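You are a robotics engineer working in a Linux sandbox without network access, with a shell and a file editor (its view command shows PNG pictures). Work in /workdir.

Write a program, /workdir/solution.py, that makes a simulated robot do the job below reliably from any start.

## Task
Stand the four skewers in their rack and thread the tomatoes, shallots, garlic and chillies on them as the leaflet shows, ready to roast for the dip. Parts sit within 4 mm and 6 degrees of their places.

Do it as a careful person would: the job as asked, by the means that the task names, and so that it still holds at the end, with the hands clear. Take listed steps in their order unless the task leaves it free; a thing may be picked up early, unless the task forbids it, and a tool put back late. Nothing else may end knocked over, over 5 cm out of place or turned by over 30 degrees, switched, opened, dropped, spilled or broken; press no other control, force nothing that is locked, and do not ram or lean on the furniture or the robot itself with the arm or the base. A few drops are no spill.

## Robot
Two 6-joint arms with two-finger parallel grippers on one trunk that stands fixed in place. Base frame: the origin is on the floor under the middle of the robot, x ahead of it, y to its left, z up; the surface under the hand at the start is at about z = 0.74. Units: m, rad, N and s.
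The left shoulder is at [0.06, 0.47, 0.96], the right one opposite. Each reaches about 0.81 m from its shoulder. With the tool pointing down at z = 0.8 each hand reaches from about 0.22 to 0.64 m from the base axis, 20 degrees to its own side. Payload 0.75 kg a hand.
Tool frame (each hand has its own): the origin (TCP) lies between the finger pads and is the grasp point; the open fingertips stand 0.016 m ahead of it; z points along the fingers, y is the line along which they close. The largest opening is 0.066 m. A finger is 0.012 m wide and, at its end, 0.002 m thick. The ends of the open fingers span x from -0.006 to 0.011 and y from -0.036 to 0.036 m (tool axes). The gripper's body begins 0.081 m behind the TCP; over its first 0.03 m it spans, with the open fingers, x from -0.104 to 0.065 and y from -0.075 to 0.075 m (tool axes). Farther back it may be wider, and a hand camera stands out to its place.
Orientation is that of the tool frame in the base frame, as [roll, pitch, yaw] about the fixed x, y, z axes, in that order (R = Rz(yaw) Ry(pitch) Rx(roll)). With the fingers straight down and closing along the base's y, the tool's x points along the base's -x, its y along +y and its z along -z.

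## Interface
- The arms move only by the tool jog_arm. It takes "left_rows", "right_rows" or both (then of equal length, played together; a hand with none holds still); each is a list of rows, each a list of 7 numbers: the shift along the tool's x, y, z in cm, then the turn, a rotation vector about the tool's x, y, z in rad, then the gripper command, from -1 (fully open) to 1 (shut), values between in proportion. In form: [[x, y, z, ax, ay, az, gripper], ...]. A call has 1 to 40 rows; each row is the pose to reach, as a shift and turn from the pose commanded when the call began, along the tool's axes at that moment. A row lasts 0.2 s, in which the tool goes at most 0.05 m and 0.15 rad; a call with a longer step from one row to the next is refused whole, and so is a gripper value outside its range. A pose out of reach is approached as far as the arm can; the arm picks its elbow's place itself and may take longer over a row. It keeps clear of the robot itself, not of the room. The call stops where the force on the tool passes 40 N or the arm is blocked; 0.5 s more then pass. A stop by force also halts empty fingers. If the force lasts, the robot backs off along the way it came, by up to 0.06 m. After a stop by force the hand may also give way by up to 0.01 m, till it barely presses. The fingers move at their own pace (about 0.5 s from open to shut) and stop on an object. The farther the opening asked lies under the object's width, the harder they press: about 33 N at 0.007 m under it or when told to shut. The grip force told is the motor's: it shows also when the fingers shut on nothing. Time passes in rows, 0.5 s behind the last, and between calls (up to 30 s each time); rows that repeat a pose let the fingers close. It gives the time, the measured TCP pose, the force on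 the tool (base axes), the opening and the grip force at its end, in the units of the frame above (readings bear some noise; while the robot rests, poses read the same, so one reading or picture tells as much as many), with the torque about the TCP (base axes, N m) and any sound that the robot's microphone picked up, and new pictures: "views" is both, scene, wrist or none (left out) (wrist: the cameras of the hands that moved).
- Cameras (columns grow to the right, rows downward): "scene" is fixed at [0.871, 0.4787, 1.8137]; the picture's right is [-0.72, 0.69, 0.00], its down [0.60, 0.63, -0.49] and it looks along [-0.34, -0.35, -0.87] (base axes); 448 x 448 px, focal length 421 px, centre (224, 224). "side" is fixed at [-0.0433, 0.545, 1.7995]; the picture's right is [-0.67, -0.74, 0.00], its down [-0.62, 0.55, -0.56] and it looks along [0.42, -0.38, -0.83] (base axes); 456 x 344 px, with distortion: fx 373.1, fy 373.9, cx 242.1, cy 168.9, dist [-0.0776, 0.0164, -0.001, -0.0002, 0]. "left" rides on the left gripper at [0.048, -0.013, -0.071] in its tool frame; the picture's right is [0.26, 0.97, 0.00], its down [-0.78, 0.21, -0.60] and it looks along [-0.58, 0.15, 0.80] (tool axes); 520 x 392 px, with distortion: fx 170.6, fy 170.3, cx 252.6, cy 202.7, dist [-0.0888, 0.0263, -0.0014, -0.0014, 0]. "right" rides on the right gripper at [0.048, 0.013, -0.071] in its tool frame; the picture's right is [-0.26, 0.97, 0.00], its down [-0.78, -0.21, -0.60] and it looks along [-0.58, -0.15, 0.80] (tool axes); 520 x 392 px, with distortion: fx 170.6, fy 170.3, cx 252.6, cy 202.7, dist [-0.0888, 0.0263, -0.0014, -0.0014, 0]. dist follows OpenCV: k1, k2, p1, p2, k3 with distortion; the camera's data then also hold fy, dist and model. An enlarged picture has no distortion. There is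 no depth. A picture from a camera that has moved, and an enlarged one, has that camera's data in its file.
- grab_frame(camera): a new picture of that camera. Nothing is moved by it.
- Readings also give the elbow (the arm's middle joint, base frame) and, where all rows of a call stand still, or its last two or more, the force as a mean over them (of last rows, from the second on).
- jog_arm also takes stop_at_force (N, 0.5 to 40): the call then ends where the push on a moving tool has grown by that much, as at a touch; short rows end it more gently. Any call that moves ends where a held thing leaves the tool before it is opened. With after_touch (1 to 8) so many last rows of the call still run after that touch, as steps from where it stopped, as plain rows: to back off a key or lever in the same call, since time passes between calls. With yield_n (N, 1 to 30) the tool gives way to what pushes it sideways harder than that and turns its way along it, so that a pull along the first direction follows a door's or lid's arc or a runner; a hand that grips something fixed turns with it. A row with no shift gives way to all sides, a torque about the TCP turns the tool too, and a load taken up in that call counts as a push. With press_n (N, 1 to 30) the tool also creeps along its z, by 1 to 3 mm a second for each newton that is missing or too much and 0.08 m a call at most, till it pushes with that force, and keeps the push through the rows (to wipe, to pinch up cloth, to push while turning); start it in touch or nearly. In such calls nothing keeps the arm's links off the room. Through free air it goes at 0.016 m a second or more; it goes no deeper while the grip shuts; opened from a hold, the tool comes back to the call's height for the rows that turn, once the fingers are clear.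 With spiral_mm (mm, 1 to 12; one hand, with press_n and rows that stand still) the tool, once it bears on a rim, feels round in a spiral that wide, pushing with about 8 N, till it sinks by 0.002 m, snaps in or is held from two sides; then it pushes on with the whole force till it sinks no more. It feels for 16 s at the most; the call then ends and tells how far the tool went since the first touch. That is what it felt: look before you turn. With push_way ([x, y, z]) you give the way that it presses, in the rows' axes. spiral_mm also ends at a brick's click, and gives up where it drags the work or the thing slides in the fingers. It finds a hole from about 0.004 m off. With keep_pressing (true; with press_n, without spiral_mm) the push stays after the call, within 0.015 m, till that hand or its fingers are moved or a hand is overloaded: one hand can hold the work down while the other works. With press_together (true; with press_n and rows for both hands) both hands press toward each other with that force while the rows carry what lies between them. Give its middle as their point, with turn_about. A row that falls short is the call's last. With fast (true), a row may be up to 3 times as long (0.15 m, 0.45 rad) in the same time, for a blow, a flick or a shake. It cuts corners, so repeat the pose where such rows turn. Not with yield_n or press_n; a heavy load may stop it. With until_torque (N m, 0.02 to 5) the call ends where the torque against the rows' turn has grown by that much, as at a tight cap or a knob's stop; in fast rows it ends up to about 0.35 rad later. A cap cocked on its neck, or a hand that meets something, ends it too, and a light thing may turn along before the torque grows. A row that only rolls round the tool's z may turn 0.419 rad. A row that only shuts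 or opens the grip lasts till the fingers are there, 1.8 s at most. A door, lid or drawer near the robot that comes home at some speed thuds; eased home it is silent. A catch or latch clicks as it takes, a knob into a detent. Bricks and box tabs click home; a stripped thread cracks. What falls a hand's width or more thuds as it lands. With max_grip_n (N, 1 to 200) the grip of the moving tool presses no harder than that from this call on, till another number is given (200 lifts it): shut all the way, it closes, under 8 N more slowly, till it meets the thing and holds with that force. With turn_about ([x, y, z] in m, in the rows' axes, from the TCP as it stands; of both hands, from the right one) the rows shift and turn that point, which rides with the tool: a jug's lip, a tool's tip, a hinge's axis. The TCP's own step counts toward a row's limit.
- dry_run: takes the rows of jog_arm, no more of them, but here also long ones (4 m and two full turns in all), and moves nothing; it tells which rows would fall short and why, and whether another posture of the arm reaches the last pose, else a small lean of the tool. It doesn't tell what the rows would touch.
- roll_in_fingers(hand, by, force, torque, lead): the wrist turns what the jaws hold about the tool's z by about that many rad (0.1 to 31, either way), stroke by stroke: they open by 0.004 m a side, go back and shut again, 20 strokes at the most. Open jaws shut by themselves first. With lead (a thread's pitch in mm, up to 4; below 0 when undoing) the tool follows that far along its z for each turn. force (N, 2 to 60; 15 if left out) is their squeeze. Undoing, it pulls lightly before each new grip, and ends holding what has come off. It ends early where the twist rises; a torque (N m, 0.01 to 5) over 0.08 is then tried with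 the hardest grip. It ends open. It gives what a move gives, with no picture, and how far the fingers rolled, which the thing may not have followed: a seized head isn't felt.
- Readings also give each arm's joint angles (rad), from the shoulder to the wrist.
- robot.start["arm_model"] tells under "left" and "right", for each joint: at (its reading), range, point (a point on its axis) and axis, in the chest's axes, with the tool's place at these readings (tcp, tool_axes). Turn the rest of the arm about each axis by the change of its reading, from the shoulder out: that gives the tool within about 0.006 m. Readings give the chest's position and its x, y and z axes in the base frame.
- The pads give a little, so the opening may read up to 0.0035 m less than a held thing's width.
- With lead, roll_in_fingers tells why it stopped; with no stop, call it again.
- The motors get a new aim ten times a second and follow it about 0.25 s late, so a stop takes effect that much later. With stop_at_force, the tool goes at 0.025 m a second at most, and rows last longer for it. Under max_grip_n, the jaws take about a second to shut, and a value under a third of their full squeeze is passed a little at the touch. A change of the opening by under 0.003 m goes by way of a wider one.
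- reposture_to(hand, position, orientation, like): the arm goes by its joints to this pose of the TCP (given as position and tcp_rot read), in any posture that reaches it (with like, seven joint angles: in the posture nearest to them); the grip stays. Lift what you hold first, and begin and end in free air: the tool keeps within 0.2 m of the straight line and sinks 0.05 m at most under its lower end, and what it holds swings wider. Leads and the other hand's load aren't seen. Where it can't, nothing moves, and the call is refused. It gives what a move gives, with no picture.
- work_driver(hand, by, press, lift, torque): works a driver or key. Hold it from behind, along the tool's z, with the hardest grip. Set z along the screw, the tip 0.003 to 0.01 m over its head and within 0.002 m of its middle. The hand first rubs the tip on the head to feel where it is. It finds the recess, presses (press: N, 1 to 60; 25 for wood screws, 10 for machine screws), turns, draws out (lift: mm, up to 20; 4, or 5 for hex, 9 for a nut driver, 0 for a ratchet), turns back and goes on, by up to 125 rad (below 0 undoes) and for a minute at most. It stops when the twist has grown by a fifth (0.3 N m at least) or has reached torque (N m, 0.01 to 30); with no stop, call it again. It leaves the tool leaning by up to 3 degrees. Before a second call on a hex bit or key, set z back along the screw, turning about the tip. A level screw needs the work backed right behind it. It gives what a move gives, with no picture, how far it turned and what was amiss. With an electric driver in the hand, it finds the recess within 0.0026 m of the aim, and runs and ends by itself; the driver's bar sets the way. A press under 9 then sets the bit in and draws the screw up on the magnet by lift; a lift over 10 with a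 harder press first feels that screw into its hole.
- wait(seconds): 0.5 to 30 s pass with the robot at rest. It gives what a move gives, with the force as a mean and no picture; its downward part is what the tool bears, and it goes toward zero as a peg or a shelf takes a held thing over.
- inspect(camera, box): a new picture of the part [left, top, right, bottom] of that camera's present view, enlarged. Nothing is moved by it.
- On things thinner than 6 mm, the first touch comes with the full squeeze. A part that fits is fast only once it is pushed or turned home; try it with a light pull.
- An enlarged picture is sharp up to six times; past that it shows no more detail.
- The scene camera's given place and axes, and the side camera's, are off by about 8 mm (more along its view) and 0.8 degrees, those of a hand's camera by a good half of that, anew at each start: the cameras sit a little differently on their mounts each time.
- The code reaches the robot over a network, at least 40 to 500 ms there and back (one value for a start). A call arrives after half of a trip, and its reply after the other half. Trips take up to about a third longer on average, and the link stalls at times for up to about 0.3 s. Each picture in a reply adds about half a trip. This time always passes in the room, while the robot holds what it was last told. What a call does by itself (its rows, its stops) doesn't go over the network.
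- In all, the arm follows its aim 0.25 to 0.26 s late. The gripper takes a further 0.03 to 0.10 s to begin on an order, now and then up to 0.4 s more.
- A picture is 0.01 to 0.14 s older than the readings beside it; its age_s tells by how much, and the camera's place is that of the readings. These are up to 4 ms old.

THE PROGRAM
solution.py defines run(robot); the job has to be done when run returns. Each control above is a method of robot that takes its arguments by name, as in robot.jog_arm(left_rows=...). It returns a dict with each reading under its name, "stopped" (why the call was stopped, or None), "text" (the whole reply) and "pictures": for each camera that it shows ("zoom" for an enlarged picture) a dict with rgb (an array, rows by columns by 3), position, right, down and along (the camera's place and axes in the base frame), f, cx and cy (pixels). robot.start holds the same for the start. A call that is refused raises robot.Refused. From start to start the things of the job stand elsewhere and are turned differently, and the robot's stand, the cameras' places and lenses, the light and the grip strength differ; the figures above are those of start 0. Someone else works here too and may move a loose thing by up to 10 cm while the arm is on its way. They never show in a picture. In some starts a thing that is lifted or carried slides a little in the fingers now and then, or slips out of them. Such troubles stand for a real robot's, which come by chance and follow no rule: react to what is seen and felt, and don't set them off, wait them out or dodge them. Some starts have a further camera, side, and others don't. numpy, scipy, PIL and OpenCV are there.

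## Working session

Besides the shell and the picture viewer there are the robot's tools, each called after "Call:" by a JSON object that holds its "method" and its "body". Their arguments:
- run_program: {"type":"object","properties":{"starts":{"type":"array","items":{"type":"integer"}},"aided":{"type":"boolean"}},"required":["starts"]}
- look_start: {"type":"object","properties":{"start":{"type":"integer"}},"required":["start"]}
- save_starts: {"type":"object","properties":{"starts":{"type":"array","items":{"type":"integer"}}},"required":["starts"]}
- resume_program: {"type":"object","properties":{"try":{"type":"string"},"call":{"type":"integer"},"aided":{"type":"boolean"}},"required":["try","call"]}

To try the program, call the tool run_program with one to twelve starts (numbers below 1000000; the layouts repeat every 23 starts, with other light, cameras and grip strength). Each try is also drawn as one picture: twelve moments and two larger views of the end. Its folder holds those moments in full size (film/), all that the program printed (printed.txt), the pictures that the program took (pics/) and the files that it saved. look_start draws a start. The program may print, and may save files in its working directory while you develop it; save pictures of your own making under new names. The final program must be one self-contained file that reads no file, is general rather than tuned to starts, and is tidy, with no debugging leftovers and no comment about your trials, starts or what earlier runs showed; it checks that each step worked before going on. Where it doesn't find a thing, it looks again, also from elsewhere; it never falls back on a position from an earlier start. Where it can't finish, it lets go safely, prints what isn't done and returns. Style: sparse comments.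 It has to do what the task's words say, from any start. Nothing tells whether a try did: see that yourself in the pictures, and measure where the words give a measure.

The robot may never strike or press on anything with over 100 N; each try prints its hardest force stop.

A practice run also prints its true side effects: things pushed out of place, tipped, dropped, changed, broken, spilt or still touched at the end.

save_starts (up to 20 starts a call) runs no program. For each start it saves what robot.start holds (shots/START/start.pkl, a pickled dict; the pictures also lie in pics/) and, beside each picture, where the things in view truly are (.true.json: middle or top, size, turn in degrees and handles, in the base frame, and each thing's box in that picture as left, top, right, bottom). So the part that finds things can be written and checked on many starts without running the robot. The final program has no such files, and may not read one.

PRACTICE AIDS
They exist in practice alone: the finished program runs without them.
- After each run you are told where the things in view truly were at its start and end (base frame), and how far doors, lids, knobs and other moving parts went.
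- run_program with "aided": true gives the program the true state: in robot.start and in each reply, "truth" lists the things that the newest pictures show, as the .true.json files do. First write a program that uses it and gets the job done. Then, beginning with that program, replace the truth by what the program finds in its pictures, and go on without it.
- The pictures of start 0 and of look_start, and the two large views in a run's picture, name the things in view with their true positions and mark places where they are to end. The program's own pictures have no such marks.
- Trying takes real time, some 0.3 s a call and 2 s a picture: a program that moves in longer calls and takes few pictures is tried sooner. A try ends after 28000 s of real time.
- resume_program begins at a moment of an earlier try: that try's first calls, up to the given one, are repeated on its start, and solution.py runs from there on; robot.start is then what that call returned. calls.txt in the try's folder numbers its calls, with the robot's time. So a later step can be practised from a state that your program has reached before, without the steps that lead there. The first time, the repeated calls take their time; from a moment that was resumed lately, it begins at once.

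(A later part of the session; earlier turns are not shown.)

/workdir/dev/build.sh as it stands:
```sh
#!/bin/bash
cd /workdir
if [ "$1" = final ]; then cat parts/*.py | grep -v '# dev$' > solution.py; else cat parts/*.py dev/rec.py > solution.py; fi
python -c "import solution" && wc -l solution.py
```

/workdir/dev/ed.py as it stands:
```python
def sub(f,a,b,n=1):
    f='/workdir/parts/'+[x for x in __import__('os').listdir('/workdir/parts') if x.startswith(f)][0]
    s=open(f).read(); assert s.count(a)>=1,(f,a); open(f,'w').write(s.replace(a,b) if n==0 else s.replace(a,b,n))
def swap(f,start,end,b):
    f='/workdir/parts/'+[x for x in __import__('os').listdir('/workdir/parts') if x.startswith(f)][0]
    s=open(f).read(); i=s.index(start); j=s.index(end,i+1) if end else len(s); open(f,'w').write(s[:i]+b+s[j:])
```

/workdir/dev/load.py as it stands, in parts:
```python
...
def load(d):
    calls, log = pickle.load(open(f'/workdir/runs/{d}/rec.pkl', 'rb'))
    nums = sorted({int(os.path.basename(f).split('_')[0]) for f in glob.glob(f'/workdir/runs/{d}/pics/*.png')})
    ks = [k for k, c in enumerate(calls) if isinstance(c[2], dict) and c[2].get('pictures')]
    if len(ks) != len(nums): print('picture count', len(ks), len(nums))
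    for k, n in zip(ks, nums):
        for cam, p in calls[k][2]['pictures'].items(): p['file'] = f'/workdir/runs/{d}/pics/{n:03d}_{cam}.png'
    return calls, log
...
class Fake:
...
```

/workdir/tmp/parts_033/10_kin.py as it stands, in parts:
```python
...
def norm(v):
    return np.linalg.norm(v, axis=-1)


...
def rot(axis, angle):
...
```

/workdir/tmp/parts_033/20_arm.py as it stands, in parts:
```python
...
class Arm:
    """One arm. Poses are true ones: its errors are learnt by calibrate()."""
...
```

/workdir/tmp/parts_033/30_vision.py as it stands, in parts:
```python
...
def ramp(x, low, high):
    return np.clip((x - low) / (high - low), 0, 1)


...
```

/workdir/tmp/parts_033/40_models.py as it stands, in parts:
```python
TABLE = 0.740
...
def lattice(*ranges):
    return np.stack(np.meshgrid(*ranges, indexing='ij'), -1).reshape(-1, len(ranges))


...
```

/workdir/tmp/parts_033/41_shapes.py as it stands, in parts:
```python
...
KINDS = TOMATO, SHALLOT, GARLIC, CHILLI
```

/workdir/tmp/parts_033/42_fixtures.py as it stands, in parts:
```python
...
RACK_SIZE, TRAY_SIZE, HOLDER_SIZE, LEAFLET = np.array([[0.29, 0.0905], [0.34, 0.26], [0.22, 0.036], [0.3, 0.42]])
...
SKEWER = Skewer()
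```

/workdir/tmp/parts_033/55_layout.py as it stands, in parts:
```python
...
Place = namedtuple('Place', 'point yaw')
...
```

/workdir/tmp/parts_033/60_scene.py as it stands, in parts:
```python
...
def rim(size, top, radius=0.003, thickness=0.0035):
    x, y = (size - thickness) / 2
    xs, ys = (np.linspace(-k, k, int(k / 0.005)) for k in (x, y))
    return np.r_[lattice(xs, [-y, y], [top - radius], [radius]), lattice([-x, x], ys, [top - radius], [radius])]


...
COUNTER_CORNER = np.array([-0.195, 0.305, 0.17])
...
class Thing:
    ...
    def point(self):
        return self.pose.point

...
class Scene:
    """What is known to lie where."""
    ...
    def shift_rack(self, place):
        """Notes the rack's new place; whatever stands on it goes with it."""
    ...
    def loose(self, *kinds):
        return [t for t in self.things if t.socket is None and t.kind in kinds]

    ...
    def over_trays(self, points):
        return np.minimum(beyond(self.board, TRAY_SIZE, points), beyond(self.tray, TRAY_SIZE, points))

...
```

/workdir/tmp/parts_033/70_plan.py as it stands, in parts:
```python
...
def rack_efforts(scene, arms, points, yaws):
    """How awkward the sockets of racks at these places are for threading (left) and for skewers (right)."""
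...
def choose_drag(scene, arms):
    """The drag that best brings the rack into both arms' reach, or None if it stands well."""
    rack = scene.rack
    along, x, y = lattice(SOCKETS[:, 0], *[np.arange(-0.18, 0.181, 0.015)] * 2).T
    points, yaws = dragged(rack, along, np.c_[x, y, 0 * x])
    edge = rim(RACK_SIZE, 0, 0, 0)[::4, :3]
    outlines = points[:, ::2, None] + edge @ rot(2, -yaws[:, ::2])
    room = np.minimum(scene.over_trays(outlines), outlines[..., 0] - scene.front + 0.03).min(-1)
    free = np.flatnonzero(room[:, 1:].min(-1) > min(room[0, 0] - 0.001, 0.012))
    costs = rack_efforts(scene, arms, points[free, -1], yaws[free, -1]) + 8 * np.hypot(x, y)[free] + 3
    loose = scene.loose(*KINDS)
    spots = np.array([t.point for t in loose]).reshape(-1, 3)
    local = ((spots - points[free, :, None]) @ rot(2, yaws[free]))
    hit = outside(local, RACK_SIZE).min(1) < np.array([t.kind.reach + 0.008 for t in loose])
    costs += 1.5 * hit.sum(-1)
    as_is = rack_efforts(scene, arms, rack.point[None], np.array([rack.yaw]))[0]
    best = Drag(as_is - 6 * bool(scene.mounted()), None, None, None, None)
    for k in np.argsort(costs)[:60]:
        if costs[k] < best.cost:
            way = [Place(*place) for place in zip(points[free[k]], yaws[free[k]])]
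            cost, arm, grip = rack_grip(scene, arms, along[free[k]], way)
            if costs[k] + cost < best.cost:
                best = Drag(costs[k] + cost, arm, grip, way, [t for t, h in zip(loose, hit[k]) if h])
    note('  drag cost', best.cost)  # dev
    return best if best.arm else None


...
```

```bash
cd /workdir; grep -n "RACK_SIZE" parts/42*.py | head -3; cat > tmp/t60.py <<'E'
import sys; sys.path.insert(0,'/workdir/dev')
from survey import *
from multiprocessing import Pool
def one(d):
    calls,log=load(d); rb=Fake(calls); A=[Arm(rb,h) for h in('left','right')]
    cal=[l for l in log if l[0]=='cal'][0]
    for a,e in zip(A,cal[1]): a.errors=e
    r=pickle.load(open('/workdir/tmp/t52.pkl','rb'))[d]
    sc=Scene.__new__(Scene); sc.tray,sc.board,sc.leaflet,sc.front=Place(r[0],r[1]),Place(r[2],r[3]),Place(r[4],r[5]),r[6]
    sc.counter=Place(sc.tray.point+COUNTER_CORNER,0.0); sc.rack=Place(*cal[3])
    byname={k.name:k for k in (SKEWER,*KINDS)}
    sc.things=[Thing(byname[n],*p) for n,p in cal[2]]
    sk=np.array([t.point for t in sc.things if t.kind is SKEWER]); v=sk[sk[:,1].argmax()]-sk[sk[:,1].argmin()]
    sc.holder=Place(np.r_[sk.mean(0)[:2],TABLE],np.arctan2(v[1],v[0]))
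    edge=rim(RACK_SIZE,0,0,0)[:,:3]
    gap=lambda p:sc.over_trays(p.point+edge@rot(2,-p.yaw)).min()*1000
    eff=lambda p:rack_efforts(sc,A,p.point[None],np.array([p.yaw]))[0]
    out='%s start gap %3.0f eff %5.1f'%(d,gap(sc.rack),eff(sc.rack))
    for _ in range(3):
        dr=choose_drag(sc,A)
        if not dr: break
        out+=' | len %3.0f gap %3.0f/%3.0f eff %4.1f blk %d'%(norm(dr.way[-1].point-dr.way[0].point)*1000,min(gap(p) for p in dr.way[2:]),gap(dr.way[-1]),eff(dr.way[-1]),len(dr.blocking))
        sc.things=[t for t in sc.things if t not in dr.blocking]
        sc.shift_rack(dr.way[-1])
    return out
if __name__=='__main__':
    import types
    class U(pickle.Unpickler): pass
    for o in Pool(2).map(one,list(pickle.load(open('/workdir/tmp/t52.pkl','rb')))): print(o)
E
timeout 500 python tmp/t60.py 2>&1 | grep -v "picture count" | tail -22
```

```text
3:RACK_SIZE, TRAY_SIZE, HOLDER_SIZE, LEAFLET = np.array([[0.29, 0.0905], [0.34, 0.26], [0.22, 0.036], [0.3, 0.42]])
8:RACK_PLATE = Part(slab(*RACK_SIZE, 0.001, RIM), is_darker, 120)
019_start6 start gap  46 eff  32.1 | len  80 gap  18/ 18 eff  3.9 blk 2
019_start8 start gap  44 eff  35.9 | len  92 gap  14/ 14 eff  2.6 blk 4
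019_start13 start gap  48 eff  33.6 | len  69 gap  14/ 14 eff  3.4 blk 2
022_start37 start gap  47 eff  17.9 | len  66 gap  39/ 39 eff  2.4 blk 1
019_start2 start gap  84 eff  20.7 | len  35 gap  45/ 45 eff  2.1 blk 0
019_start3 start gap  63 eff  27.0 | len  90 gap  52/ 81 eff  1.6 blk 0
019_start7 start gap 113 eff  33.3 | len  77 gap   3/  3 eff 13.5 blk 0
019_start9 start gap  16 eff  17.0 | len  64 gap  19/ 23 eff  2.5 blk 0
019_start10 start gap 112 eff 127.8 | len 139 gap  13/ 13 eff 20.8 blk 2 | len  29 gap   6/ 11 eff  5.1 blk 0
019_start11 start gap  23 eff   2.7
019_start12 start gap  45 eff  29.8 | len 122 gap  25/ 25 eff  2.4 blk 1
019_start15 start gap  32 eff  15.7 | len  80 gap  36/ 39 eff  1.5 blk 1
019_start16 start gap  50 eff  34.2 | len 125 gap   5/  5 eff  0.9 blk 1
022_start17 start gap  49 eff  17.5 | len  54 gap  17/ 17 eff  1.0 blk 0
022_start18 start gap  23 eff  40.7 | len 116 gap  11/ 16 eff  2.9 blk 4
022_start19 start gap  52 eff  17.0 | len  38 gap  27/ 27 eff  3.0 blk 0
022_start23 start gap 127 eff  50.6 | len 108 gap 108/108 eff  2.3 blk 0
022_start24 start gap  18 eff  20.7 | len 109 gap  12/ 21 eff  0.9 blk 1
022_start27 start gap  84 eff  20.0 | len  67 gap  77/ 77 eff  1.6 blk 1
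022_start28 start gap  38 eff  77.3 | len 105 gap  30/ 30 eff  4.4 blk 1
```

```bash
cd /workdir; grep -n "^def ramp" -A3 parts/*.py; cat > tmp/edit25.py <<'E'
import sys; sys.path.insert(0,'/workdir/dev')
from ed import *
swap('70',"    edge = rim(RACK_SIZE, 0, 0, 0)[::4, :3]","    loose = scene.loose(*KINDS)\n    spots",
"""    edge = lattice(np.linspace(-0.5, 0.5, 15), [-0.5, 0.5], [0]) * np.r_[RACK_SIZE, 0]
    outlines = points[:, ::2, None] + edge @ rot(2, -yaws[:, ::2])
    gaps = scene.over_trays(outlines).min(-1)
    room = np.minimum(gaps, outlines[..., 0].min(-1) - scene.front + 0.03)
    free = np.flatnonzero(room[:, 1:].min(-1) > min(room[0, 0] - 0.001, 0.012))
    costs = rack_efforts(scene, arms, points[free, -1], yaws[free, -1]) + 8 * np.hypot(x, y)[free] + 3
    costs += 3 * ramp(gaps[free, -2:].min(-1), 0.03, 0.01)
""")
E
python tmp/edit25.py; timeout 500 python tmp/t60.py 2>&1 | grep -v "picture count" | tail -22
```

```text
parts/30_vision.py:8:def ramp(x, low, high):
parts/30_vision.py-9-    return np.clip((x - low) / (high - low), 0, 1)
parts/30_vision.py-10-
parts/30_vision.py-11-
019_start6 start gap  46 eff  32.1 | len  92 gap  31/ 31 eff  3.0 blk 3
019_start8 start gap  44 eff  35.9 | len  68 gap  27/ 59 eff  4.3 blk 3
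019_start13 start gap  48 eff  33.6 | len  63 gap  42/ 43 eff  5.1 blk 1
022_start37 start gap  47 eff  17.9 | len  66 gap  39/ 39 eff  2.4 blk 1
019_start2 start gap  84 eff  20.7 | len  35 gap  45/ 45 eff  2.1 blk 0
019_start3 start gap  63 eff  27.0 | len  90 gap  52/ 81 eff  1.6 blk 0
019_start7 start gap 113 eff  33.3 | len  64 gap  23/ 23 eff 14.8 blk 0
019_start9 start gap  16 eff  17.0 | len  58 gap  22/ 39 eff  2.7 blk 0
019_start10 start gap 112 eff 127.8 | len 118 gap  29/ 29 eff 29.6 blk 2 | len  32 gap  15/ 17 eff  5.1 blk 0
019_start11 start gap  23 eff   2.7
019_start12 start gap  45 eff  29.8 | len 103 gap  38/ 38 eff  2.5 blk 1
019_start15 start gap  32 eff  15.7 | len  80 gap  36/ 39 eff  1.5 blk 1
019_start16 start gap  50 eff  34.2 | len 114 gap  20/ 20 eff  1.3 blk 1
022_start17 start gap  49 eff  17.5 | len  46 gap  48/ 50 eff  1.9 blk 0
022_start18 start gap  23 eff  40.7 | len  95 gap  14/ 59 eff  5.2 blk 3
022_start19 start gap  52 eff  17.0 | len  27 gap  41/ 41 eff  2.9 blk 0
022_start23 start gap 127 eff  50.6 | len 108 gap 108/108 eff  2.3 blk 0
022_start24 start gap  18 eff  20.7 | len 103 gap  25/ 34 eff  2.1 blk 1
022_start27 start gap  84 eff  20.0 | len  67 gap  77/ 77 eff  1.6 blk 1
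022_start28 start gap  38 eff  77.3 | len  93 gap  36/ 36 eff 14.2 blk 1
```

```bash
cd /workdir; sed -i 's/outlines\[..., 0\].min(-1) - scene.front + 0.03)/outlines[..., 0].min(-1) - scene.front + 0.04)/' parts/70_plan.py; timeout 500 python tmp/t60.py 2>&1 | grep -v "picture count" | tail -22; ls dev; cat dev/exp7.py | head -30; cat dev/rec.py
```

```text
019_start6 start gap  46 eff  32.1 | len  92 gap  31/ 31 eff  3.0 blk 3
019_start8 start gap  44 eff  35.9 | len  68 gap  27/ 59 eff  4.3 blk 3
019_start13 start gap  48 eff  33.6 | len  63 gap  42/ 43 eff  5.1 blk 1
022_start37 start gap  47 eff  17.9 | len  66 gap  39/ 39 eff  2.4 blk 1
019_start2 start gap  84 eff  20.7 | len  53 gap  65/ 65 eff  1.9 blk 0
019_start3 start gap  63 eff  27.0 | len  90 gap  52/ 81 eff  1.6 blk 0
019_start7 start gap 113 eff  33.3 | len  45 gap  28/ 28 eff 15.1 blk 0
019_start9 start gap  16 eff  17.0 | len  58 gap  22/ 39 eff  2.7 blk 0
019_start10 start gap 112 eff 127.8 | len 139 gap  13/ 13 eff 20.8 blk 2 | len  28 gap  15/ 24 eff  6.1 blk 0
019_start11 start gap  23 eff   2.7
019_start12 start gap  45 eff  29.8 | len 103 gap  38/ 38 eff  2.5 blk 1
019_start15 start gap  32 eff  15.7 | len  91 gap  33/ 47 eff  1.2 blk 1
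019_start16 start gap  50 eff  34.2 | len 114 gap  20/ 20 eff  1.3 blk 1
022_start17 start gap  49 eff  17.5 | len  46 gap  48/ 50 eff  1.9 blk 0
022_start18 start gap  23 eff  40.7 | len  95 gap  14/ 59 eff  5.2 blk 3
022_start19 start gap  52 eff  17.0 | len  27 gap  41/ 41 eff  2.9 blk 0
022_start23 start gap 127 eff  50.6 | len 108 gap 108/108 eff  2.3 blk 0
022_start24 start gap  18 eff  20.7 | len 103 gap  25/ 34 eff  2.1 blk 1
022_start27 start gap  84 eff  20.0 | len  67 gap  77/ 77 eff  1.6 blk 1
022_start28 start gap  38 eff  77.3 | len 105 gap  30/ 30 eff  4.4 blk 1
build.sh
drop.py
ed.py
exp1.py
exp2.py
exp3.py
exp4.py
exp5.py
exp6.py
exp7.py
frames.py
lg.sh
lint.py
load.py
rec.py
replay.py
survey.py

def run(robot):
    start = dict(robot.start); start['pictures'] = {'left': robot.grab_frame(camera='left')['pictures']['left']}
    start['arm_model'] = {'left': {'point': [None, [0.06, 0.47, 0.0]]}}; start['chest position'] = [0, 0, 0.96]
    class R:
        Refused = robot.Refused
        def __getattr__(s, n): return start if n == 'start' else getattr(robot, n)
    arm = Arm(R(), 'left'); arm.resync()
    np.set_printoptions(precision=3, suppress=True)
    axes = Rotation.from_euler('xyz', [-3.088, -0.164, -1.471]).as_matrix(); p = np.array([0.2926, 0.5855, 0.8217])
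    def show(tag): print(tag, arm.pose().point, arm.q, arm.reply.get('left_mean force'), arm.reply['left_moment'])
    show('from')
    arm.follow(np.linspace(arm.q, arm.joints(p + [0, 0, 0.15], axes), 12)[1:]); show('over')
    for d in ([0,0,.1],[0,0,.06],[0,0,.03],[0,0,.015],[0,0,0],[0,0,-.01],[0,0,0],[-.005,0,0],[-.01,0,0],[-.015,0,0],[-.02,0,0],[-.025,0,0]):
        try: arm.move(p + d, axes, step=0.008)
        except Trouble as e: print(e); show(d); break
        show(d)
        if norm(np.array(arm.reply.get('left_mean force', [0,0,0]))) > 18: break
    robot.grab_frame(camera='scene'); robot.grab_frame(camera='left'); robot.inspect(camera='side', box=[110, 10, 250, 140])


# ---- dev only ----
import pickle as _pk, traceback as _tb
LOG = []
TEXT = []
def _fmt(x):
    if isinstance(x, (float, np.floating)): return '%.3g' % x if abs(x) < 1 else '%.1f' % x
    if isinstance(x, np.ndarray): return '[' + ' '.join(_fmt(float(v)) if np.abs(x).max() < 1 else '%.1f' % v for v in x.ravel()) + ']'
    return str(x)
def note(*a):
    TEXT.append('%d ' % (len(_REC[0].calls) - 1) + ' '.join(_fmt(x) for x in a))
def trace(tag, result, before):
    note('    ~' + tag, '%.2f/%d' % (result.score, result.count), '(%s) x%.3f' % (' '.join('%.1f' % v for v in result.scores[:2]), result.size), np.round((result.point - before[0]) * 1000, 1) + 0.0, np.round(np.degrees(logm(result.axes @ before[1].T)), 1) + 0.0)
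    LOG.append((tag, len(_REC[0].calls) - 1, tuple(result), tuple(before)))
def audit(thing):
    truth = next((c[2]['truth'] for c in _REC[0].calls[::-1] if isinstance(c[2], dict) and c[2].get('truth')), [])
    c = thing.point + (0.081 * thing.pose.axes[:, 2] if thing.kind is SKEWER else 0)
    ts = [t for t in truth if thing.kind.name in t['name'] and 'rack' not in t['name'] and norm(np.array(t['centre']) - c) < 0.03]
    if ts:
        t = min(ts, key=lambda t: norm(np.array(t['centre']) - c))
        TEXT[-1] += ' | vs true %s yaw %.0f tilt %.0f/%d' % (np.round((c - t['centre']) * 1000).astype(int), np.degrees(wrap(yaw_of(thing.pose.axes) - rad(t['yaw']), thing.kind.period or 1e-9)), np.degrees(np.arccos(min(thing.pose.axes[2, 2], 1))), t['tilt'])
def _strip(r):
    if not isinstance(r, dict): return r
    o = dict(r)
    if o.get('pictures'): o['pictures'] = {k: {a: b for a, b in v.items() if a != 'rgb'} for k, v in o['pictures'].items()}
    return o
def _by():
    import sys
    f = sys._getframe(2); n = []
    while f and len(n) < 7: n.append(f.f_code.co_name); f = f.f_back
    return n
class _Rec:
    def __init__(s, robot):
        s._r = robot; s.start = robot.start; s.Refused = robot.Refused; s.calls = [('start', {}, _strip(robot.start))]
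    def __getattr__(s, name):
        f = getattr(s._r, name)
        def g(**kw):
            try: r = f(**kw)
            except s.Refused as e:
                s.calls.append((name, kw, 'refused: %s' % e)); raise
            s.calls.append((name, dict(kw, _by=_by()), _strip(r))); return r
        return g
def _plain(x):
    if isinstance(x, (tuple, list)): return [_plain(v) for v in x]
    return x
_run = run
_REC = [None]
def run(robot):
    rec = _REC[0] = _Rec(robot)
    try: _run(rec)
    except Exception:
        TEXT.append(_tb.format_exc()); print(_tb.format_exc()[-300:])
    finally:
        if not getattr(robot, 'replay', None) is True:
            _pk.dump((rec.calls, _plain(LOG)), open('rec.pkl', 'wb')); open('log.txt', 'w').write('\n'.join(TEXT) + '\n')
```

```bash
cd /workdir; dev/build.sh final; python dev/lint.py | head -3; diff tmp/final_033.py solution.py; cp solution.py tmp/final_034.py; rm -rf tmp/parts_034; cp -r parts tmp/parts_034
```

```text
2393 solution.py
unused globals ['run']
unused attrs []
unused in is_red {'light'}
1504c1504
<     edge = rim(RACK_SIZE, 0, 0, 0)[::4, :3]
---
>     edge = lattice(np.linspace(-0.5, 0.5, 15), [-0.5, 0.5], [0]) * np.r_[RACK_SIZE, 0]
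1506c1506,1507
<     room = np.minimum(scene.over_trays(outlines), outlines[..., 0] - scene.front + 0.03).min(-1)
---
>     gaps = scene.over_trays(outlines).min(-1)
>     room = np.minimum(gaps, outlines[..., 0].min(-1) - scene.front + 0.04)
1508a1510
>     costs += 3 * ramp(gaps[free, -2:].min(-1), 0.03, 0.01)
```

Call:
{"method": "run_program", "body": {"starts": [76,77,78,79,80,81,82,83,84,85,86,89]}}

```text
start 76: the program ran to its end; ended at 1363 s after 870 calls; force stops 0; side effects: none; picture: runs/034_start76/film.png
truly, at the start (base frame, m): skewer rack middle [0.475, 0.12, 0.756], turned -173.0 degrees; skewer middle [0.582, -0.11, 0.826], turned -90.0 degrees; skewer middle [0.582, -0.17, 0.826], turned -90.0 degrees; skewer middle [0.582, -0.23, 0.826], turned -90.0 degrees; skewer middle [0.582, -0.29, 0.826], turned -90.0 degrees; small tomato middle [0.486, 0.599, 0.756], turned -3.0 degrees; small tomato middle [0.36, 0.496, 0.761], turned 26.0 degrees; small tomato middle [0.316, 0.425, 0.756], turned 165.0 degrees; small tomato middle [0.696, 0.3, 0.757], turned -129.0 degrees; shallot middle [0.633, 0.354, 0.758], turned 4.0 degrees; shallot middle [0.647, 0.422, 0.758], turned 88.0 degrees; shallot middle [0.544, 0.253, 0.753], turned -132.0 degrees; shallot middle [0.61, 0.256, 0.753], turned -92.0 degrees; garlic clove middle [0.442, 0.272, 0.748], turned 2.0 degrees; garlic clove middle [0.756, 0.616, 0.748], turned 75.0 degrees; garlic clove middle [0.575, 0.386, 0.753], turned -62.0 degrees
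truly, at the end (base frame, m): skewer rack middle [0.467, 0.061, 0.756], turned -155.0 degrees; skewer middle [0.435, 0.047, 0.829], turned -47.0 degrees; skewer middle [0.499, 0.076, 0.829], turned -125.0 degrees; skewer middle [0.371, 0.018, 0.829], turned -79.0 degrees; skewer middle [0.562, 0.104, 0.829], turned -82.0 degrees; small tomato middle [0.434, 0.047, 0.815], turned 128.0 degrees; small tomato middle [0.372, 0.018, 0.815], turned -3.0 degrees; small tomato middle [0.498, 0.075, 0.815], turned -24.0 degrees; small tomato middle [0.561, 0.105, 0.815], turned 161.0 degrees; shallot middle [0.561, 0.104, 0.845], turned -86.0 degrees; shallot middle [0.372, 0.017, 0.845], turned 95.0 degrees; shallot middle [0.434, 0.047, 0.845], turned 95.0 degrees; shallot middle [0.499, 0.075, 0.845], turned -86.0 degrees; garlic clove middle [0.372, 0.017, 0.867], turned -86.0 degrees; garlic clove middle [0.435, 0.046, 0.867], turned -87.0 degrees; garlic clove middle [0.499, 0.076, 0.867], turned -86.0 degrees
All four skewers are threaded.

start 77: the program ran to its end; ended at 1352 s after 867 calls; force stops 0; side effects: none; picture: runs/034_start77/film.png
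truly, at the start (base frame, m): skewer rack middle [0.477, 0.15, 0.756], turned -90.0 degrees; skewer middle [0.527, -0.08, 0.826], turned -90.0 degrees; skewer middle [0.527, -0.14, 0.826], turned -90.0 degrees; skewer middle [0.527, -0.2, 0.826], turned -90.0 degrees; skewer middle [0.527, -0.26, 0.826], turned -90.0 degrees; small tomato middle [0.368, 0.642, 0.756], turned -39.0 degrees; small tomato middle [0.597, 0.309, 0.756], turned 149.0 degrees; small tomato middle [0.357, 0.485, 0.761], turned 161.0 degrees; small tomato middle [0.597, 0.462, 0.761], turned -18.0 degrees; shallot middle [0.578, 0.691, 0.753], turned -174.0 degrees; shallot middle [0.419, 0.47, 0.758], turned -102.0 degrees; shallot middle [0.509, 0.662, 0.753], turned -159.0 degrees; shallot middle [0.31, 0.212, 0.753], turned 104.0 degrees; garlic clove middle [0.388, 0.31, 0.748], turned 171.0 degrees; garlic clove middle [0.292, 0.038, 0.748], turned 42.0 degrees; garlic clove middle [0.592, 0.082, 0.748], turned 76.0 degrees
truly, at the end (base frame, m): skewer rack middle [0.391, 0.124, 0.756], turned -54.0 degrees; skewer middle [0.328, 0.208, 0.829], turned -69.0 degrees; skewer middle [0.453, 0.04, 0.829], turned -140.0 degrees; skewer middle [0.412, 0.096, 0.829], turned -91.0 degrees; skewer middle [0.37, 0.153, 0.829], turned -126.0 degrees; small tomato middle [0.453, 0.04, 0.815], turned -109.0 degrees; small tomato middle [0.327, 0.209, 0.815], turned 80.0 degrees; small tomato middle [0.411, 0.096, 0.815], turned -119.0 degrees; small tomato middle [0.37, 0.153, 0.815], turned 63.0 degrees; shallot middle [0.454, 0.04, 0.845], turned -163.0 degrees; shallot middle [0.371, 0.153, 0.845], turned 15.0 degrees; shallot middle [0.412, 0.096, 0.845], turned -163.0 degrees; shallot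 middle [0.329, 0.209, 0.845], turned -164.0 degrees; garlic clove middle [0.453, 0.039, 0.867], turned 16.0 degrees; garlic clove middle [0.37, 0.153, 0.867], turned 16.0 degrees; garlic clove middle [0.412, 0.096, 0.867], turned 19.0 degrees
All four skewers are threaded.

start 78: the program ran to its end; ended at 1334 s after 795 calls; force stops 0; side effects: none; picture: runs/034_start78/film.png
truly, at the start (base frame, m): skewer rack middle [0.488, 0.022, 0.756], turned -88.0 degrees; skewer middle [0.527, -0.18, 0.826], turned -90.0 degrees; skewer middle [0.527, -0.24, 0.826], turned -90.0 degrees; skewer middle [0.527, -0.3, 0.826], turned -90.0 degrees; skewer middle [0.527, -0.36, 0.826], turned -90.0 degrees; small tomato middle [0.566, 0.575, 0.756], turned 88.0 degrees; small tomato middle [0.384, 0.169, 0.756], turned 95.0 degrees; small tomato middle [0.403, 0.367, 0.761], turned 41.0 degrees; small tomato middle [0.493, 0.334, 0.761], turned -171.0 degrees; shallot middle [0.435, 0.543, 0.753], turned -92.0 degrees; shallot middle [0.704, 0.418, 0.753], turned -33.0 degrees; shallot middle [0.684, 0.319, 0.753], turned 88.0 degrees; shallot middle [0.607, 0.142, 0.753], turned -54.0 degrees; garlic clove middle [0.566, 0.286, 0.753], turned -141.0 degrees; garlic clove middle [0.342, 0.096, 0.748], turned 147.0 degrees; garlic clove middle [0.331, 0.529, 0.748], turned -15.0 degrees
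truly, at the end (base frame, m): skewer rack middle [0.432, 0.048, 0.756], turned -96.0 degrees; skewer middle [0.436, 0.082, 0.829], turned -32.0 degrees; skewer middle [0.429, 0.013, 0.829], turned 4.0 degrees; skewer middle [0.423, -0.057, 0.829], turned -90.0 degrees; skewer middle [0.443, 0.152, 0.829], turned -124.0 degrees; small tomato middle [0.429, 0.013, 0.815], turned 38.0 degrees; small tomato middle [0.443, 0.153, 0.815], turned -52.0 degrees; small tomato middle [0.423, -0.056, 0.815], turned 22.0 degrees; small tomato middle [0.436, 0.083, 0.815], turned 139.0 degrees; shallot middle [0.437, 0.083, 0.845], turned -27.0 degrees; shallot middle [0.423, -0.056, 0.845], turned -25.0 degrees; shallot middle [0.442, 0.152, 0.845], turned -26.0 degrees; shallot middle [0.429, 0.013, 0.845], turned -25.0 degrees; garlic clove middle [0.423, -0.057, 0.867], turned -25.0 degrees; garlic clove middle [0.436, 0.082, 0.867], turned -27.0 degrees; garlic clove middle [0.429, 0.014, 0.867], turned -26.0 degrees
All four skewers are threaded.

start 79: the program ran to its end; ended at 1903 s after 1062 calls; force stops 0; side effects: none; picture: runs/034_start79/film.png
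truly, at the start (base frame, m): skewer rack middle [0.612, 0.042, 0.756], turned -177.0 degrees; skewer middle [0.631, -0.219, 0.826], turned -95.0 degrees; skewer middle [0.626, -0.278, 0.826], turned -95.0 degrees; skewer middle [0.62, -0.338, 0.826], turned -95.0 degrees; skewer middle [0.615, -0.398, 0.826], turned -95.0 degrees; small tomato middle [0.514, 0.297, 0.761], turned -59.0 degrees; small tomato middle [0.408, 0.421, 0.761], turned -67.0 degrees; small tomato middle [0.676, 0.154, 0.756], turned -139.0 degrees; small tomato middle [0.57, 0.161, 0.756], turned -66.0 degrees; shallot middle [0.416, 0.022, 0.753], turned 123.0 degrees; shallot middle [0.433, 0.142, 0.753], turned -4.0 degrees; shallot middle [0.507, 0.167, 0.753], turned -169.0 degrees; shallot middle [0.527, 0.433, 0.758], turned 79.0 degrees; garlic clove middle [0.61, 0.319, 0.753], turned 52.0 degrees; garlic clove middle [0.735, 0.282, 0.748], turned -118.0 degrees; garlic clove middle [0.587, 0.498, 0.748], turned -108.0 degrees
truly, at the end (base frame, m): skewer rack middle [0.46, 0.03, 0.756], turned -140.0 degrees; skewer middle [0.38, -0.038, 0.829], turned -106.0 degrees; skewer middle [0.433, 0.007, 0.829], turned -101.0 degrees; skewer middle [0.486, 0.052, 0.829], turned -162.0 degrees; skewer middle [0.54, 0.098, 0.829], turned -146.0 degrees; small tomato middle [0.54, 0.097, 0.815], turned -129.0 degrees; small tomato middle [0.433, 0.007, 0.815], turned -136.0 degrees; small tomato middle [0.486, 0.052, 0.815], turned -149.0 degrees; small tomato middle [0.38, -0.038, 0.815], turned -5.0 degrees; shallot middle [0.38, -0.038, 0.845], turned 110.0 degrees; shallot middle [0.54, 0.097, 0.845], turned -67.0 degrees; shallot middle [0.485, 0.053, 0.845], turned -72.0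 degrees; shallot middle [0.434, 0.007, 0.845], turned 109.0 degrees; garlic clove middle [0.54, 0.097, 0.867], turned -70.0 degrees; garlic clove middle [0.38, -0.038, 0.867], turned -70.0 degrees; garlic clove middle [0.433, 0.007, 0.867], turned -71.0 degrees
All four skewers are threaded.

start 80: the program ran to its end; ended at 1134 s after 758 calls; force stops 0; side effects: none; picture: runs/034_start80/film.png
truly, at the start (base frame, m): skewer rack middle [0.414, 0.072, 0.756], turned -85.0 degrees; skewer middle [0.497, -0.222, 0.826], turned -91.0 degrees; skewer middle [0.496, -0.282, 0.826], turned -91.0 degrees; skewer middle [0.495, -0.342, 0.826], turned -91.0 degrees; skewer middle [0.494, -0.402, 0.826], turned -91.0 degrees; small tomato middle [0.525, 0.565, 0.756], turned -37.0 degrees; small tomato middle [0.54, 0.184, 0.756], turned 127.0 degrees; small tomato middle [0.323, 0.366, 0.761], turned 24.0 degrees; small tomato middle [0.616, 0.069, 0.756], turned 80.0 degrees; shallot middle [0.388, 0.56, 0.753], turned -148.0 degrees; shallot middle [0.403, 0.344, 0.758], turned 4.0 degrees; shallot middle [0.325, 0.567, 0.753], turned -111.0 degrees; shallot middle [0.653, 0.473, 0.753], turned -57.0 degrees; garlic clove middle [0.466, 0.3, 0.753], turned 156.0 degrees; garlic clove middle [0.533, 0.431, 0.753], turned -130.0 degrees; garlic clove middle [0.287, 0.134, 0.748], turned 31.0 degrees
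truly, at the end (base frame, m): skewer rack middle [0.414, 0.072, 0.756], turned -85.0 degrees; skewer middle [0.424, -0.033, 0.829], turned -93.0 degrees; skewer middle [0.417, 0.037, 0.829], turned -83.0 degrees; skewer middle [0.411, 0.106, 0.829], turned -50.0 degrees; skewer middle [0.405, 0.177, 0.829], turned 179.0 degrees; small tomato middle [0.416, 0.036, 0.815], turned -167.0 degrees; small tomato middle [0.404, 0.177, 0.815], turned -14.0 degrees; small tomato middle [0.411, 0.106, 0.815], turned -106.0 degrees; small tomato middle [0.423, -0.032, 0.815], turned 140.0 degrees; shallot middle [0.411, 0.107, 0.845], turned 166.0 degrees; shallot middle [0.404, 0.177, 0.845], turned 165.0 degrees; shallot middle [0.416, 0.037, 0.845], turned -16.0 degrees; shallot middle [0.423, -0.032, 0.845], turned -14.0 degrees; garlic clove middle [0.417, 0.036, 0.867], turned -15.0 degrees; garlic clove middle [0.424, -0.033, 0.867], turned -16.0 degrees; garlic clove middle [0.404, 0.177, 0.867], turned -16.0 degrees
All four skewers are threaded.

start 81: the program ran to its end; ended at 1451 s after 885 calls; force stops 0; side effects: none; picture: runs/034_start81/film.png
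truly, at the start (base frame, m): skewer rack middle [0.533, 0.051, 0.756], turned -91.0 degrees; skewer middle [0.575, -0.212, 0.826], turned -84.0 degrees; skewer middle [0.581, -0.271, 0.826], turned -84.0 degrees; skewer middle [0.587, -0.331, 0.826], turned -84.0 degrees; skewer middle [0.593, -0.391, 0.826], turned -84.0 degrees; small tomato middle [0.423, 0.442, 0.761], turned -115.0 degrees; small tomato middle [0.66, 0.143, 0.756], turned 82.0 degrees; small tomato middle [0.445, 0.265, 0.761], turned 21.0 degrees; small tomato middle [0.449, 0.357, 0.761], turned -145.0 degrees; shallot middle [0.316, 0.514, 0.753], turned -63.0 degrees; shallot middle [0.376, 0.054, 0.753], turned -162.0 degrees; shallot middle [0.698, 0.532, 0.753], turned 73.0 degrees; shallot middle [0.517, 0.281, 0.758], turned -20.0 degrees; garlic clove middle [0.409, 0.178, 0.748], turned -39.0 degrees; garlic clove middle [0.685, 0.199, 0.748], turned 15.0 degrees; garlic clove middle [0.349, 0.147, 0.748], turned 136.0 degrees
truly, at the end (base frame, m): skewer rack middle [0.419, 0.025, 0.756], turned -117.0 degrees; skewer middle [0.403, -0.006, 0.829], turned 70.0 degrees; skewer middle [0.371, -0.068, 0.829], turned -89.0 degrees; skewer middle [0.434, 0.056, 0.829], turned -175.0 degrees; skewer middle [0.467, 0.119, 0.829], turned -154.0 degrees; small tomato middle [0.434, 0.056, 0.815], turned -99.0 degrees; small tomato middle [0.37, -0.068, 0.815], turned 92.0 degrees; small tomato middle [0.468, 0.119, 0.815], turned 21.0 degrees; small tomato middle [0.403, -0.007, 0.815], turned 15.0 degrees; shallot middle [0.371, -0.069, 0.845], turned -47.0 degrees; shallot middle [0.467, 0.118, 0.845], turned 135.0 degrees; shallot middle [0.402, -0.006, 0.845], turned -46.0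 degrees; shallot middle [0.435, 0.057, 0.845], turned 133.0 degrees; garlic clove middle [0.371, -0.069, 0.867], turned -49.0 degrees; garlic clove middle [0.467, 0.118, 0.867], turned -47.0 degrees; garlic clove middle [0.434, 0.056, 0.867], turned -48.0 degrees
All four skewers are threaded.

start 82: the program ran to its end; ended at 1484 s after 941 calls; force stops 0; side effects: none; picture: runs/034_start82/film.png
truly, at the start (base frame, m): skewer rack middle [0.527, 0.0, 0.756], turned -90.0 degrees; skewer middle [0.561, -0.243, 0.826], turned -92.0 degrees; skewer middle [0.559, -0.303, 0.826], turned -92.0 degrees; skewer middle [0.557, -0.363, 0.826], turned -92.0 degrees; skewer middle [0.556, -0.423, 0.826], turned -92.0 degrees; small tomato middle [0.428, 0.157, 0.756], turned 170.0 degrees; small tomato middle [0.614, 0.519, 0.756], turned 77.0 degrees; small tomato middle [0.404, -0.021, 0.756], turned 70.0 degrees; small tomato middle [0.74, 0.304, 0.756], turned -44.0 degrees; shallot middle [0.65, 0.043, 0.753], turned 141.0 degrees; shallot middle [0.32, 0.42, 0.753], turned -57.0 degrees; shallot middle [0.468, 0.523, 0.753], turned 147.0 degrees; shallot middle [0.455, 0.419, 0.758], turned -104.0 degrees; garlic clove middle [0.39, 0.045, 0.748], turned 30.0 degrees; garlic clove middle [0.621, 0.204, 0.753], turned -173.0 degrees; garlic clove middle [0.626, -0.047, 0.748], turned -108.0 degrees
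truly, at the end (base frame, m): skewer rack middle [0.43, 0.019, 0.756], turned -131.0 degrees; skewer middle [0.499, 0.099, 0.829], turned -11.0 degrees; skewer middle [0.362, -0.061, 0.829], turned -91.0 degrees; skewer middle [0.408, -0.007, 0.829], turned 81.0 degrees; skewer middle [0.453, 0.046, 0.829], turned 160.0 degrees; small tomato middle [0.453, 0.046, 0.815], turned -80.0 degrees; small tomato middle [0.5, 0.098, 0.815], turned -3.0 degrees; small tomato middle [0.407, -0.007, 0.815], turned 122.0 degrees; small tomato middle [0.362, -0.061, 0.815], turned -44.0 degrees; shallot middle [0.5, 0.098, 0.845], turned 121.0 degrees; shallot middle [0.454, 0.046, 0.845], turned -59.0 degrees; shallot middle [0.408, -0.007, 0.845], turned 122.0 degrees; shallot middle [0.361, -0.061, 0.845], turned -62.0 degrees; garlic clove middle [0.5, 0.098, 0.867], turned -62.0 degrees; garlic clove middle [0.454, 0.045, 0.867], turned -62.0 degrees; garlic clove middle [0.362, -0.062, 0.867], turned -61.0 degrees
All four skewers are threaded.

start 83: the program ran to its end; ended at 1417 s after 884 calls; force stops 0; side effects: none; picture: runs/034_start83/film.png
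truly, at the start (base frame, m): skewer rack middle [0.462, -0.002, 0.756], turned -89.0 degrees; skewer middle [0.521, -0.246, 0.826], turned -89.0 degrees; skewer middle [0.523, -0.306, 0.826], turned -89.0 degrees; skewer middle [0.524, -0.366, 0.826], turned -89.0 degrees; skewer middle [0.526, -0.426, 0.826], turned -89.0 degrees; small tomato middle [0.377, 0.538, 0.756], turned -26.0 degrees; small tomato middle [0.73, 0.365, 0.756], turned -137.0 degrees; small tomato middle [0.34, 0.381, 0.761], turned 3.0 degrees; small tomato middle [0.41, 0.213, 0.761], turned 23.0 degrees; shallot middle [0.563, 0.505, 0.753], turned 91.0 degrees; shallot middle [0.347, 0.299, 0.758], turned 95.0 degrees; shallot middle [0.631, 0.027, 0.753], turned 80.0 degrees; shallot middle [0.564, 0.004, 0.753], turned 149.0 degrees; garlic clove middle [0.362, 0.116, 0.748], turned 175.0 degrees; garlic clove middle [0.491, 0.509, 0.748], turned 140.0 degrees; garlic clove middle [0.483, 0.173, 0.748], turned -5.0 degrees
truly, at the end (base frame, m): skewer rack middle [0.398, -0.02, 0.756], turned -106.0 degrees; skewer middle [0.408, 0.014, 0.829], turned -4.0 degrees; skewer middle [0.389, -0.053, 0.829], turned 32.0 degrees; skewer middle [0.37, -0.121, 0.829], turned -96.0 degrees; skewer middle [0.427, 0.082, 0.829], turned -143.0 degrees; small tomato middle [0.37, -0.121, 0.815], turned -27.0 degrees; small tomato middle [0.389, -0.053, 0.815], turned -157.0 degrees; small tomato middle [0.407, 0.014, 0.815], turned 163.0 degrees; small tomato middle [0.427, 0.082, 0.815], turned -117.0 degrees; shallot middle [0.407, 0.014, 0.845], turned 144.0 degrees; shallot middle [0.388, -0.052, 0.845], turned 144.0 degrees; shallot middle [0.426, 0.082, 0.845], turned 144.0 degrees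; shallot middle [0.37, -0.12, 0.845], turned 146.0 degrees; garlic clove middle [0.37, -0.121, 0.867], turned -37.0 degrees; garlic clove middle [0.407, 0.014, 0.867], turned -37.0 degrees; garlic clove middle [0.427, 0.082, 0.867], turned -38.0 degrees
All four skewers are threaded.

start 84: the program ran to its end; ended at 1479 s after 835 calls; force stops 0; side effects: none; picture: runs/034_start84/film.png
truly, at the start (base frame, m): skewer rack middle [0.477, -0.011, 0.756], turned -104.0 degrees; skewer middle [0.545, -0.237, 0.826], turned -92.0 degrees; skewer middle [0.543, -0.297, 0.826], turned -92.0 degrees; skewer middle [0.542, -0.357, 0.826], turned -92.0 degrees; skewer middle [0.54, -0.417, 0.826], turned -92.0 degrees; small tomato middle [0.348, 0.075, 0.756], turned 2.0 degrees; small tomato middle [0.6, 0.359, 0.761], turned -3.0 degrees; small tomato middle [0.581, 0.418, 0.761], turned -109.0 degrees; small tomato middle [0.33, 0.5, 0.756], turned -126.0 degrees; shallot middle [0.38, 0.218, 0.758], turned -64.0 degrees; shallot middle [0.563, 0.291, 0.758], turned -58.0 degrees; shallot middle [0.675, 0.185, 0.753], turned -150.0 degrees; shallot middle [0.505, 0.308, 0.758], turned 28.0 degrees; garlic clove middle [0.54, 0.522, 0.748], turned 86.0 degrees; garlic clove middle [0.287, 0.027, 0.748], turned 114.0 degrees; garlic clove middle [0.303, 0.227, 0.753], turned 74.0 degrees
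truly, at the end (base frame, m): skewer rack middle [0.381, -0.001, 0.756], turned -127.0 degrees; skewer middle [0.445, 0.083, 0.829], turned -21.0 degrees; skewer middle [0.402, 0.026, 0.829], turned -69.0 degrees; skewer middle [0.36, -0.029, 0.829], turned -99.0 degrees; skewer middle [0.318, -0.085, 0.829], turned -86.0 degrees; small tomato middle [0.36, -0.029, 0.815], turned -67.0 degrees; small tomato middle [0.444, 0.082, 0.815], turned -73.0 degrees; small tomato middle [0.317, -0.085, 0.815], turned -59.0 degrees; small tomato middle [0.402, 0.027, 0.815], turned -26.0 degrees; shallot middle [0.361, -0.029, 0.845], turned -56.0 degrees; shallot middle [0.318, -0.086, 0.845], turned -58.0 degrees; shallot middle [0.445, 0.083, 0.845], turned 124.0 degrees; shallot middle [0.402, 0.027, 0.845], turned 123.0 degrees; garlic clove middle [0.36, -0.029, 0.867], turned -58.0 degrees; garlic clove middle [0.318, -0.086, 0.867], turned -57.0 degrees; garlic clove middle [0.444, 0.083, 0.867], turned -58.0 degrees
All four skewers are threaded.

start 85: the program ran to its end; ended at 1352 s after 823 calls; force stops 0; side effects: none; picture: runs/034_start85/film.png
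truly, at the start (base frame, m): skewer rack middle [0.488, 0.135, 0.756], turned -95.0 degrees; skewer middle [0.522, -0.104, 0.826], turned -80.0 degrees; skewer middle [0.533, -0.163, 0.826], turned -80.0 degrees; skewer middle [0.543, -0.223, 0.826], turned -80.0 degrees; skewer middle [0.554, -0.282, 0.826], turned -80.0 degrees; small tomato middle [0.325, 0.447, 0.761], turned 114.0 degrees; small tomato middle [0.512, 0.642, 0.756], turned 84.0 degrees; small tomato middle [0.662, 0.463, 0.756], turned -145.0 degrees; small tomato middle [0.596, 0.279, 0.756], turned 175.0 degrees; shallot middle [0.381, 0.286, 0.753], turned 27.0 degrees; shallot middle [0.524, 0.582, 0.758], turned 59.0 degrees; shallot middle [0.621, 0.083, 0.753], turned 174.0 degrees; shallot middle [0.608, 0.147, 0.753], turned -136.0 degrees; garlic clove middle [0.3, 0.058, 0.748], turned -88.0 degrees; garlic clove middle [0.287, 0.271, 0.748], turned 16.0 degrees; garlic clove middle [0.583, 0.364, 0.753], turned 4.0 degrees
truly, at the end (base frame, m): skewer rack middle [0.381, 0.072, 0.756], turned -121.0 degrees; skewer middle [0.436, 0.162, 0.829], turned -31.0 degrees; skewer middle [0.363, 0.042, 0.829], turned -18.0 degrees; skewer middle [0.326, -0.017, 0.829], turned -76.0 degrees; skewer middle [0.399, 0.102, 0.829], turned -69.0 degrees; small tomato middle [0.399, 0.102, 0.815], turned -57.0 degrees; small tomato middle [0.364, 0.043, 0.815], turned 34.0 degrees; small tomato middle [0.325, -0.018, 0.815], turned -114.0 degrees; small tomato middle [0.435, 0.162, 0.815], turned -5.0 degrees; shallot middle [0.363, 0.043, 0.845], turned -50.0 degrees; shallot middle [0.326, -0.018, 0.845], turned 127.0 degrees; shallot middle [0.436, 0.162, 0.845], turned 129.0 degrees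; shallot middle [0.4, 0.102, 0.845], turned 129.0 degrees; garlic clove middle [0.326, -0.017, 0.867], turned -52.0 degrees; garlic clove middle [0.364, 0.042, 0.867], turned -52.0 degrees; garlic clove middle [0.436, 0.162, 0.867], turned -52.0 degrees
All four skewers are threaded.

start 86: the program ran to its end; ended at 1346 s after 819 calls; force stops 0; side effects: none; picture: runs/034_start86/film.png
truly, at the start (base frame, m): skewer rack middle [0.442, 0.01, 0.756], turned 3.0 degrees; skewer middle [0.516, -0.146, 0.826], turned -93.0 degrees; skewer middle [0.513, -0.206, 0.826], turned -93.0 degrees; skewer middle [0.509, -0.266, 0.826], turned -93.0 degrees; skewer middle [0.506, -0.326, 0.826], turned -93.0 degrees; small tomato middle [0.767, 0.506, 0.756], turned -130.0 degrees; small tomato middle [0.362, 0.599, 0.756], turned -132.0 degrees; small tomato middle [0.584, 0.345, 0.761], turned 33.0 degrees; small tomato middle [0.581, 0.256, 0.756], turned -101.0 degrees; shallot middle [0.408, 0.41, 0.758], turned -12.0 degrees; shallot middle [0.691, 0.518, 0.753], turned 20.0 degrees; shallot middle [0.469, 0.259, 0.753], turned 173.0 degrees; shallot middle [0.507, 0.18, 0.753], turned -25.0 degrees; garlic clove middle [0.542, 0.128, 0.748], turned 14.0 degrees; garlic clove middle [0.657, 0.317, 0.748], turned -87.0 degrees; garlic clove middle [0.396, 0.513, 0.753], turned 88.0 degrees
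truly, at the end (base frame, m): skewer rack middle [0.398, 0.022, 0.756], turned 10.0 degrees; skewer middle [0.433, 0.028, 0.829], turned -70.0 degrees; skewer middle [0.502, 0.04, 0.829], turned -74.0 degrees; skewer middle [0.364, 0.016, 0.829], turned -79.0 degrees; skewer middle [0.295, 0.004, 0.829], turned -88.0 degrees; small tomato middle [0.433, 0.028, 0.815], turned 150.0 degrees; small tomato middle [0.364, 0.016, 0.815], turned -122.0 degrees; small tomato middle [0.502, 0.039, 0.815], turned -38.0 degrees; small tomato middle [0.295, 0.004, 0.815], turned -130.0 degrees; shallot middle [0.434, 0.028, 0.845], turned 81.0 degrees; shallot middle [0.502, 0.039, 0.845], turned -99.0 degrees; shallot middle [0.364, 0.016, 0.845], turned -99.0 degrees; shallot middle [0.295, 0.004, 0.845], turned -100.0 degrees; garlic clove middle [0.296, 0.003, 0.867], turned -101.0 degrees; garlic clove middle [0.433, 0.027, 0.867], turned -101.0 degrees; garlic clove middle [0.503, 0.039, 0.867], turned -100.0 degrees
All four skewers are threaded.

start 89: the program ran to its end; ended at 1381 s after 826 calls; force stops 0; side effects: none; picture: runs/034_start89/film.png
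truly, at the start (base frame, m): skewer rack middle [0.501, 0.092, 0.756], turned 0.0 degrees; skewer middle [0.568, -0.069, 0.826], turned -89.0 degrees; skewer middle [0.569, -0.129, 0.826], turned -89.0 degrees; skewer middle [0.571, -0.189, 0.826], turned -89.0 degrees; skewer middle [0.572, -0.249, 0.826], turned -89.0 degrees; small tomato middle [0.303, 0.155, 0.756], turned -73.0 degrees; small tomato middle [0.499, 0.64, 0.756], turned 41.0 degrees; small tomato middle [0.645, 0.502, 0.761], turned -104.0 degrees; small tomato middle [0.653, 0.294, 0.756], turned 152.0 degrees; shallot middle [0.323, 0.573, 0.753], turned 73.0 degrees; shallot middle [0.603, 0.583, 0.758], turned 21.0 degrees; shallot middle [0.721, 0.34, 0.753], turned -134.0 degrees; shallot middle [0.551, 0.215, 0.753], turned 29.0 degrees; garlic clove middle [0.478, 0.543, 0.753], turned 137.0 degrees; garlic clove middle [0.429, 0.185, 0.748], turned 105.0 degrees; garlic clove middle [0.608, 0.658, 0.748], turned 66.0 degrees
truly, at the end (base frame, m): skewer rack middle [0.45, 0.053, 0.756], turned 5.0 degrees; skewer middle [0.555, 0.062, 0.829], turned -108.0 degrees; skewer middle [0.485, 0.056, 0.829], turned -67.0 degrees; skewer middle [0.415, 0.05, 0.829], turned -8.0 degrees; skewer middle [0.346, 0.044, 0.829], turned -80.0 degrees; small tomato middle [0.415, 0.05, 0.815], turned -113.0 degrees; small tomato middle [0.486, 0.056, 0.815], turned -69.0 degrees; small tomato middle [0.345, 0.043, 0.815], turned -44.0 degrees; small tomato middle [0.556, 0.062, 0.815], turned 10.0 degrees; shallot middle [0.415, 0.049, 0.845], turned -106.0 degrees; shallot middle [0.555, 0.061, 0.845], turned 76.0 degrees; shallot middle [0.347, 0.044, 0.845], turned -105.0 degrees; shallot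 middle [0.486, 0.057, 0.845], turned 76.0 degrees; garlic clove middle [0.346, 0.043, 0.867], turned -106.0 degrees; garlic clove middle [0.416, 0.049, 0.867], turned -105.0 degrees; garlic clove middle [0.485, 0.055, 0.867], turned -106.0 degrees
All four skewers are threaded.
```

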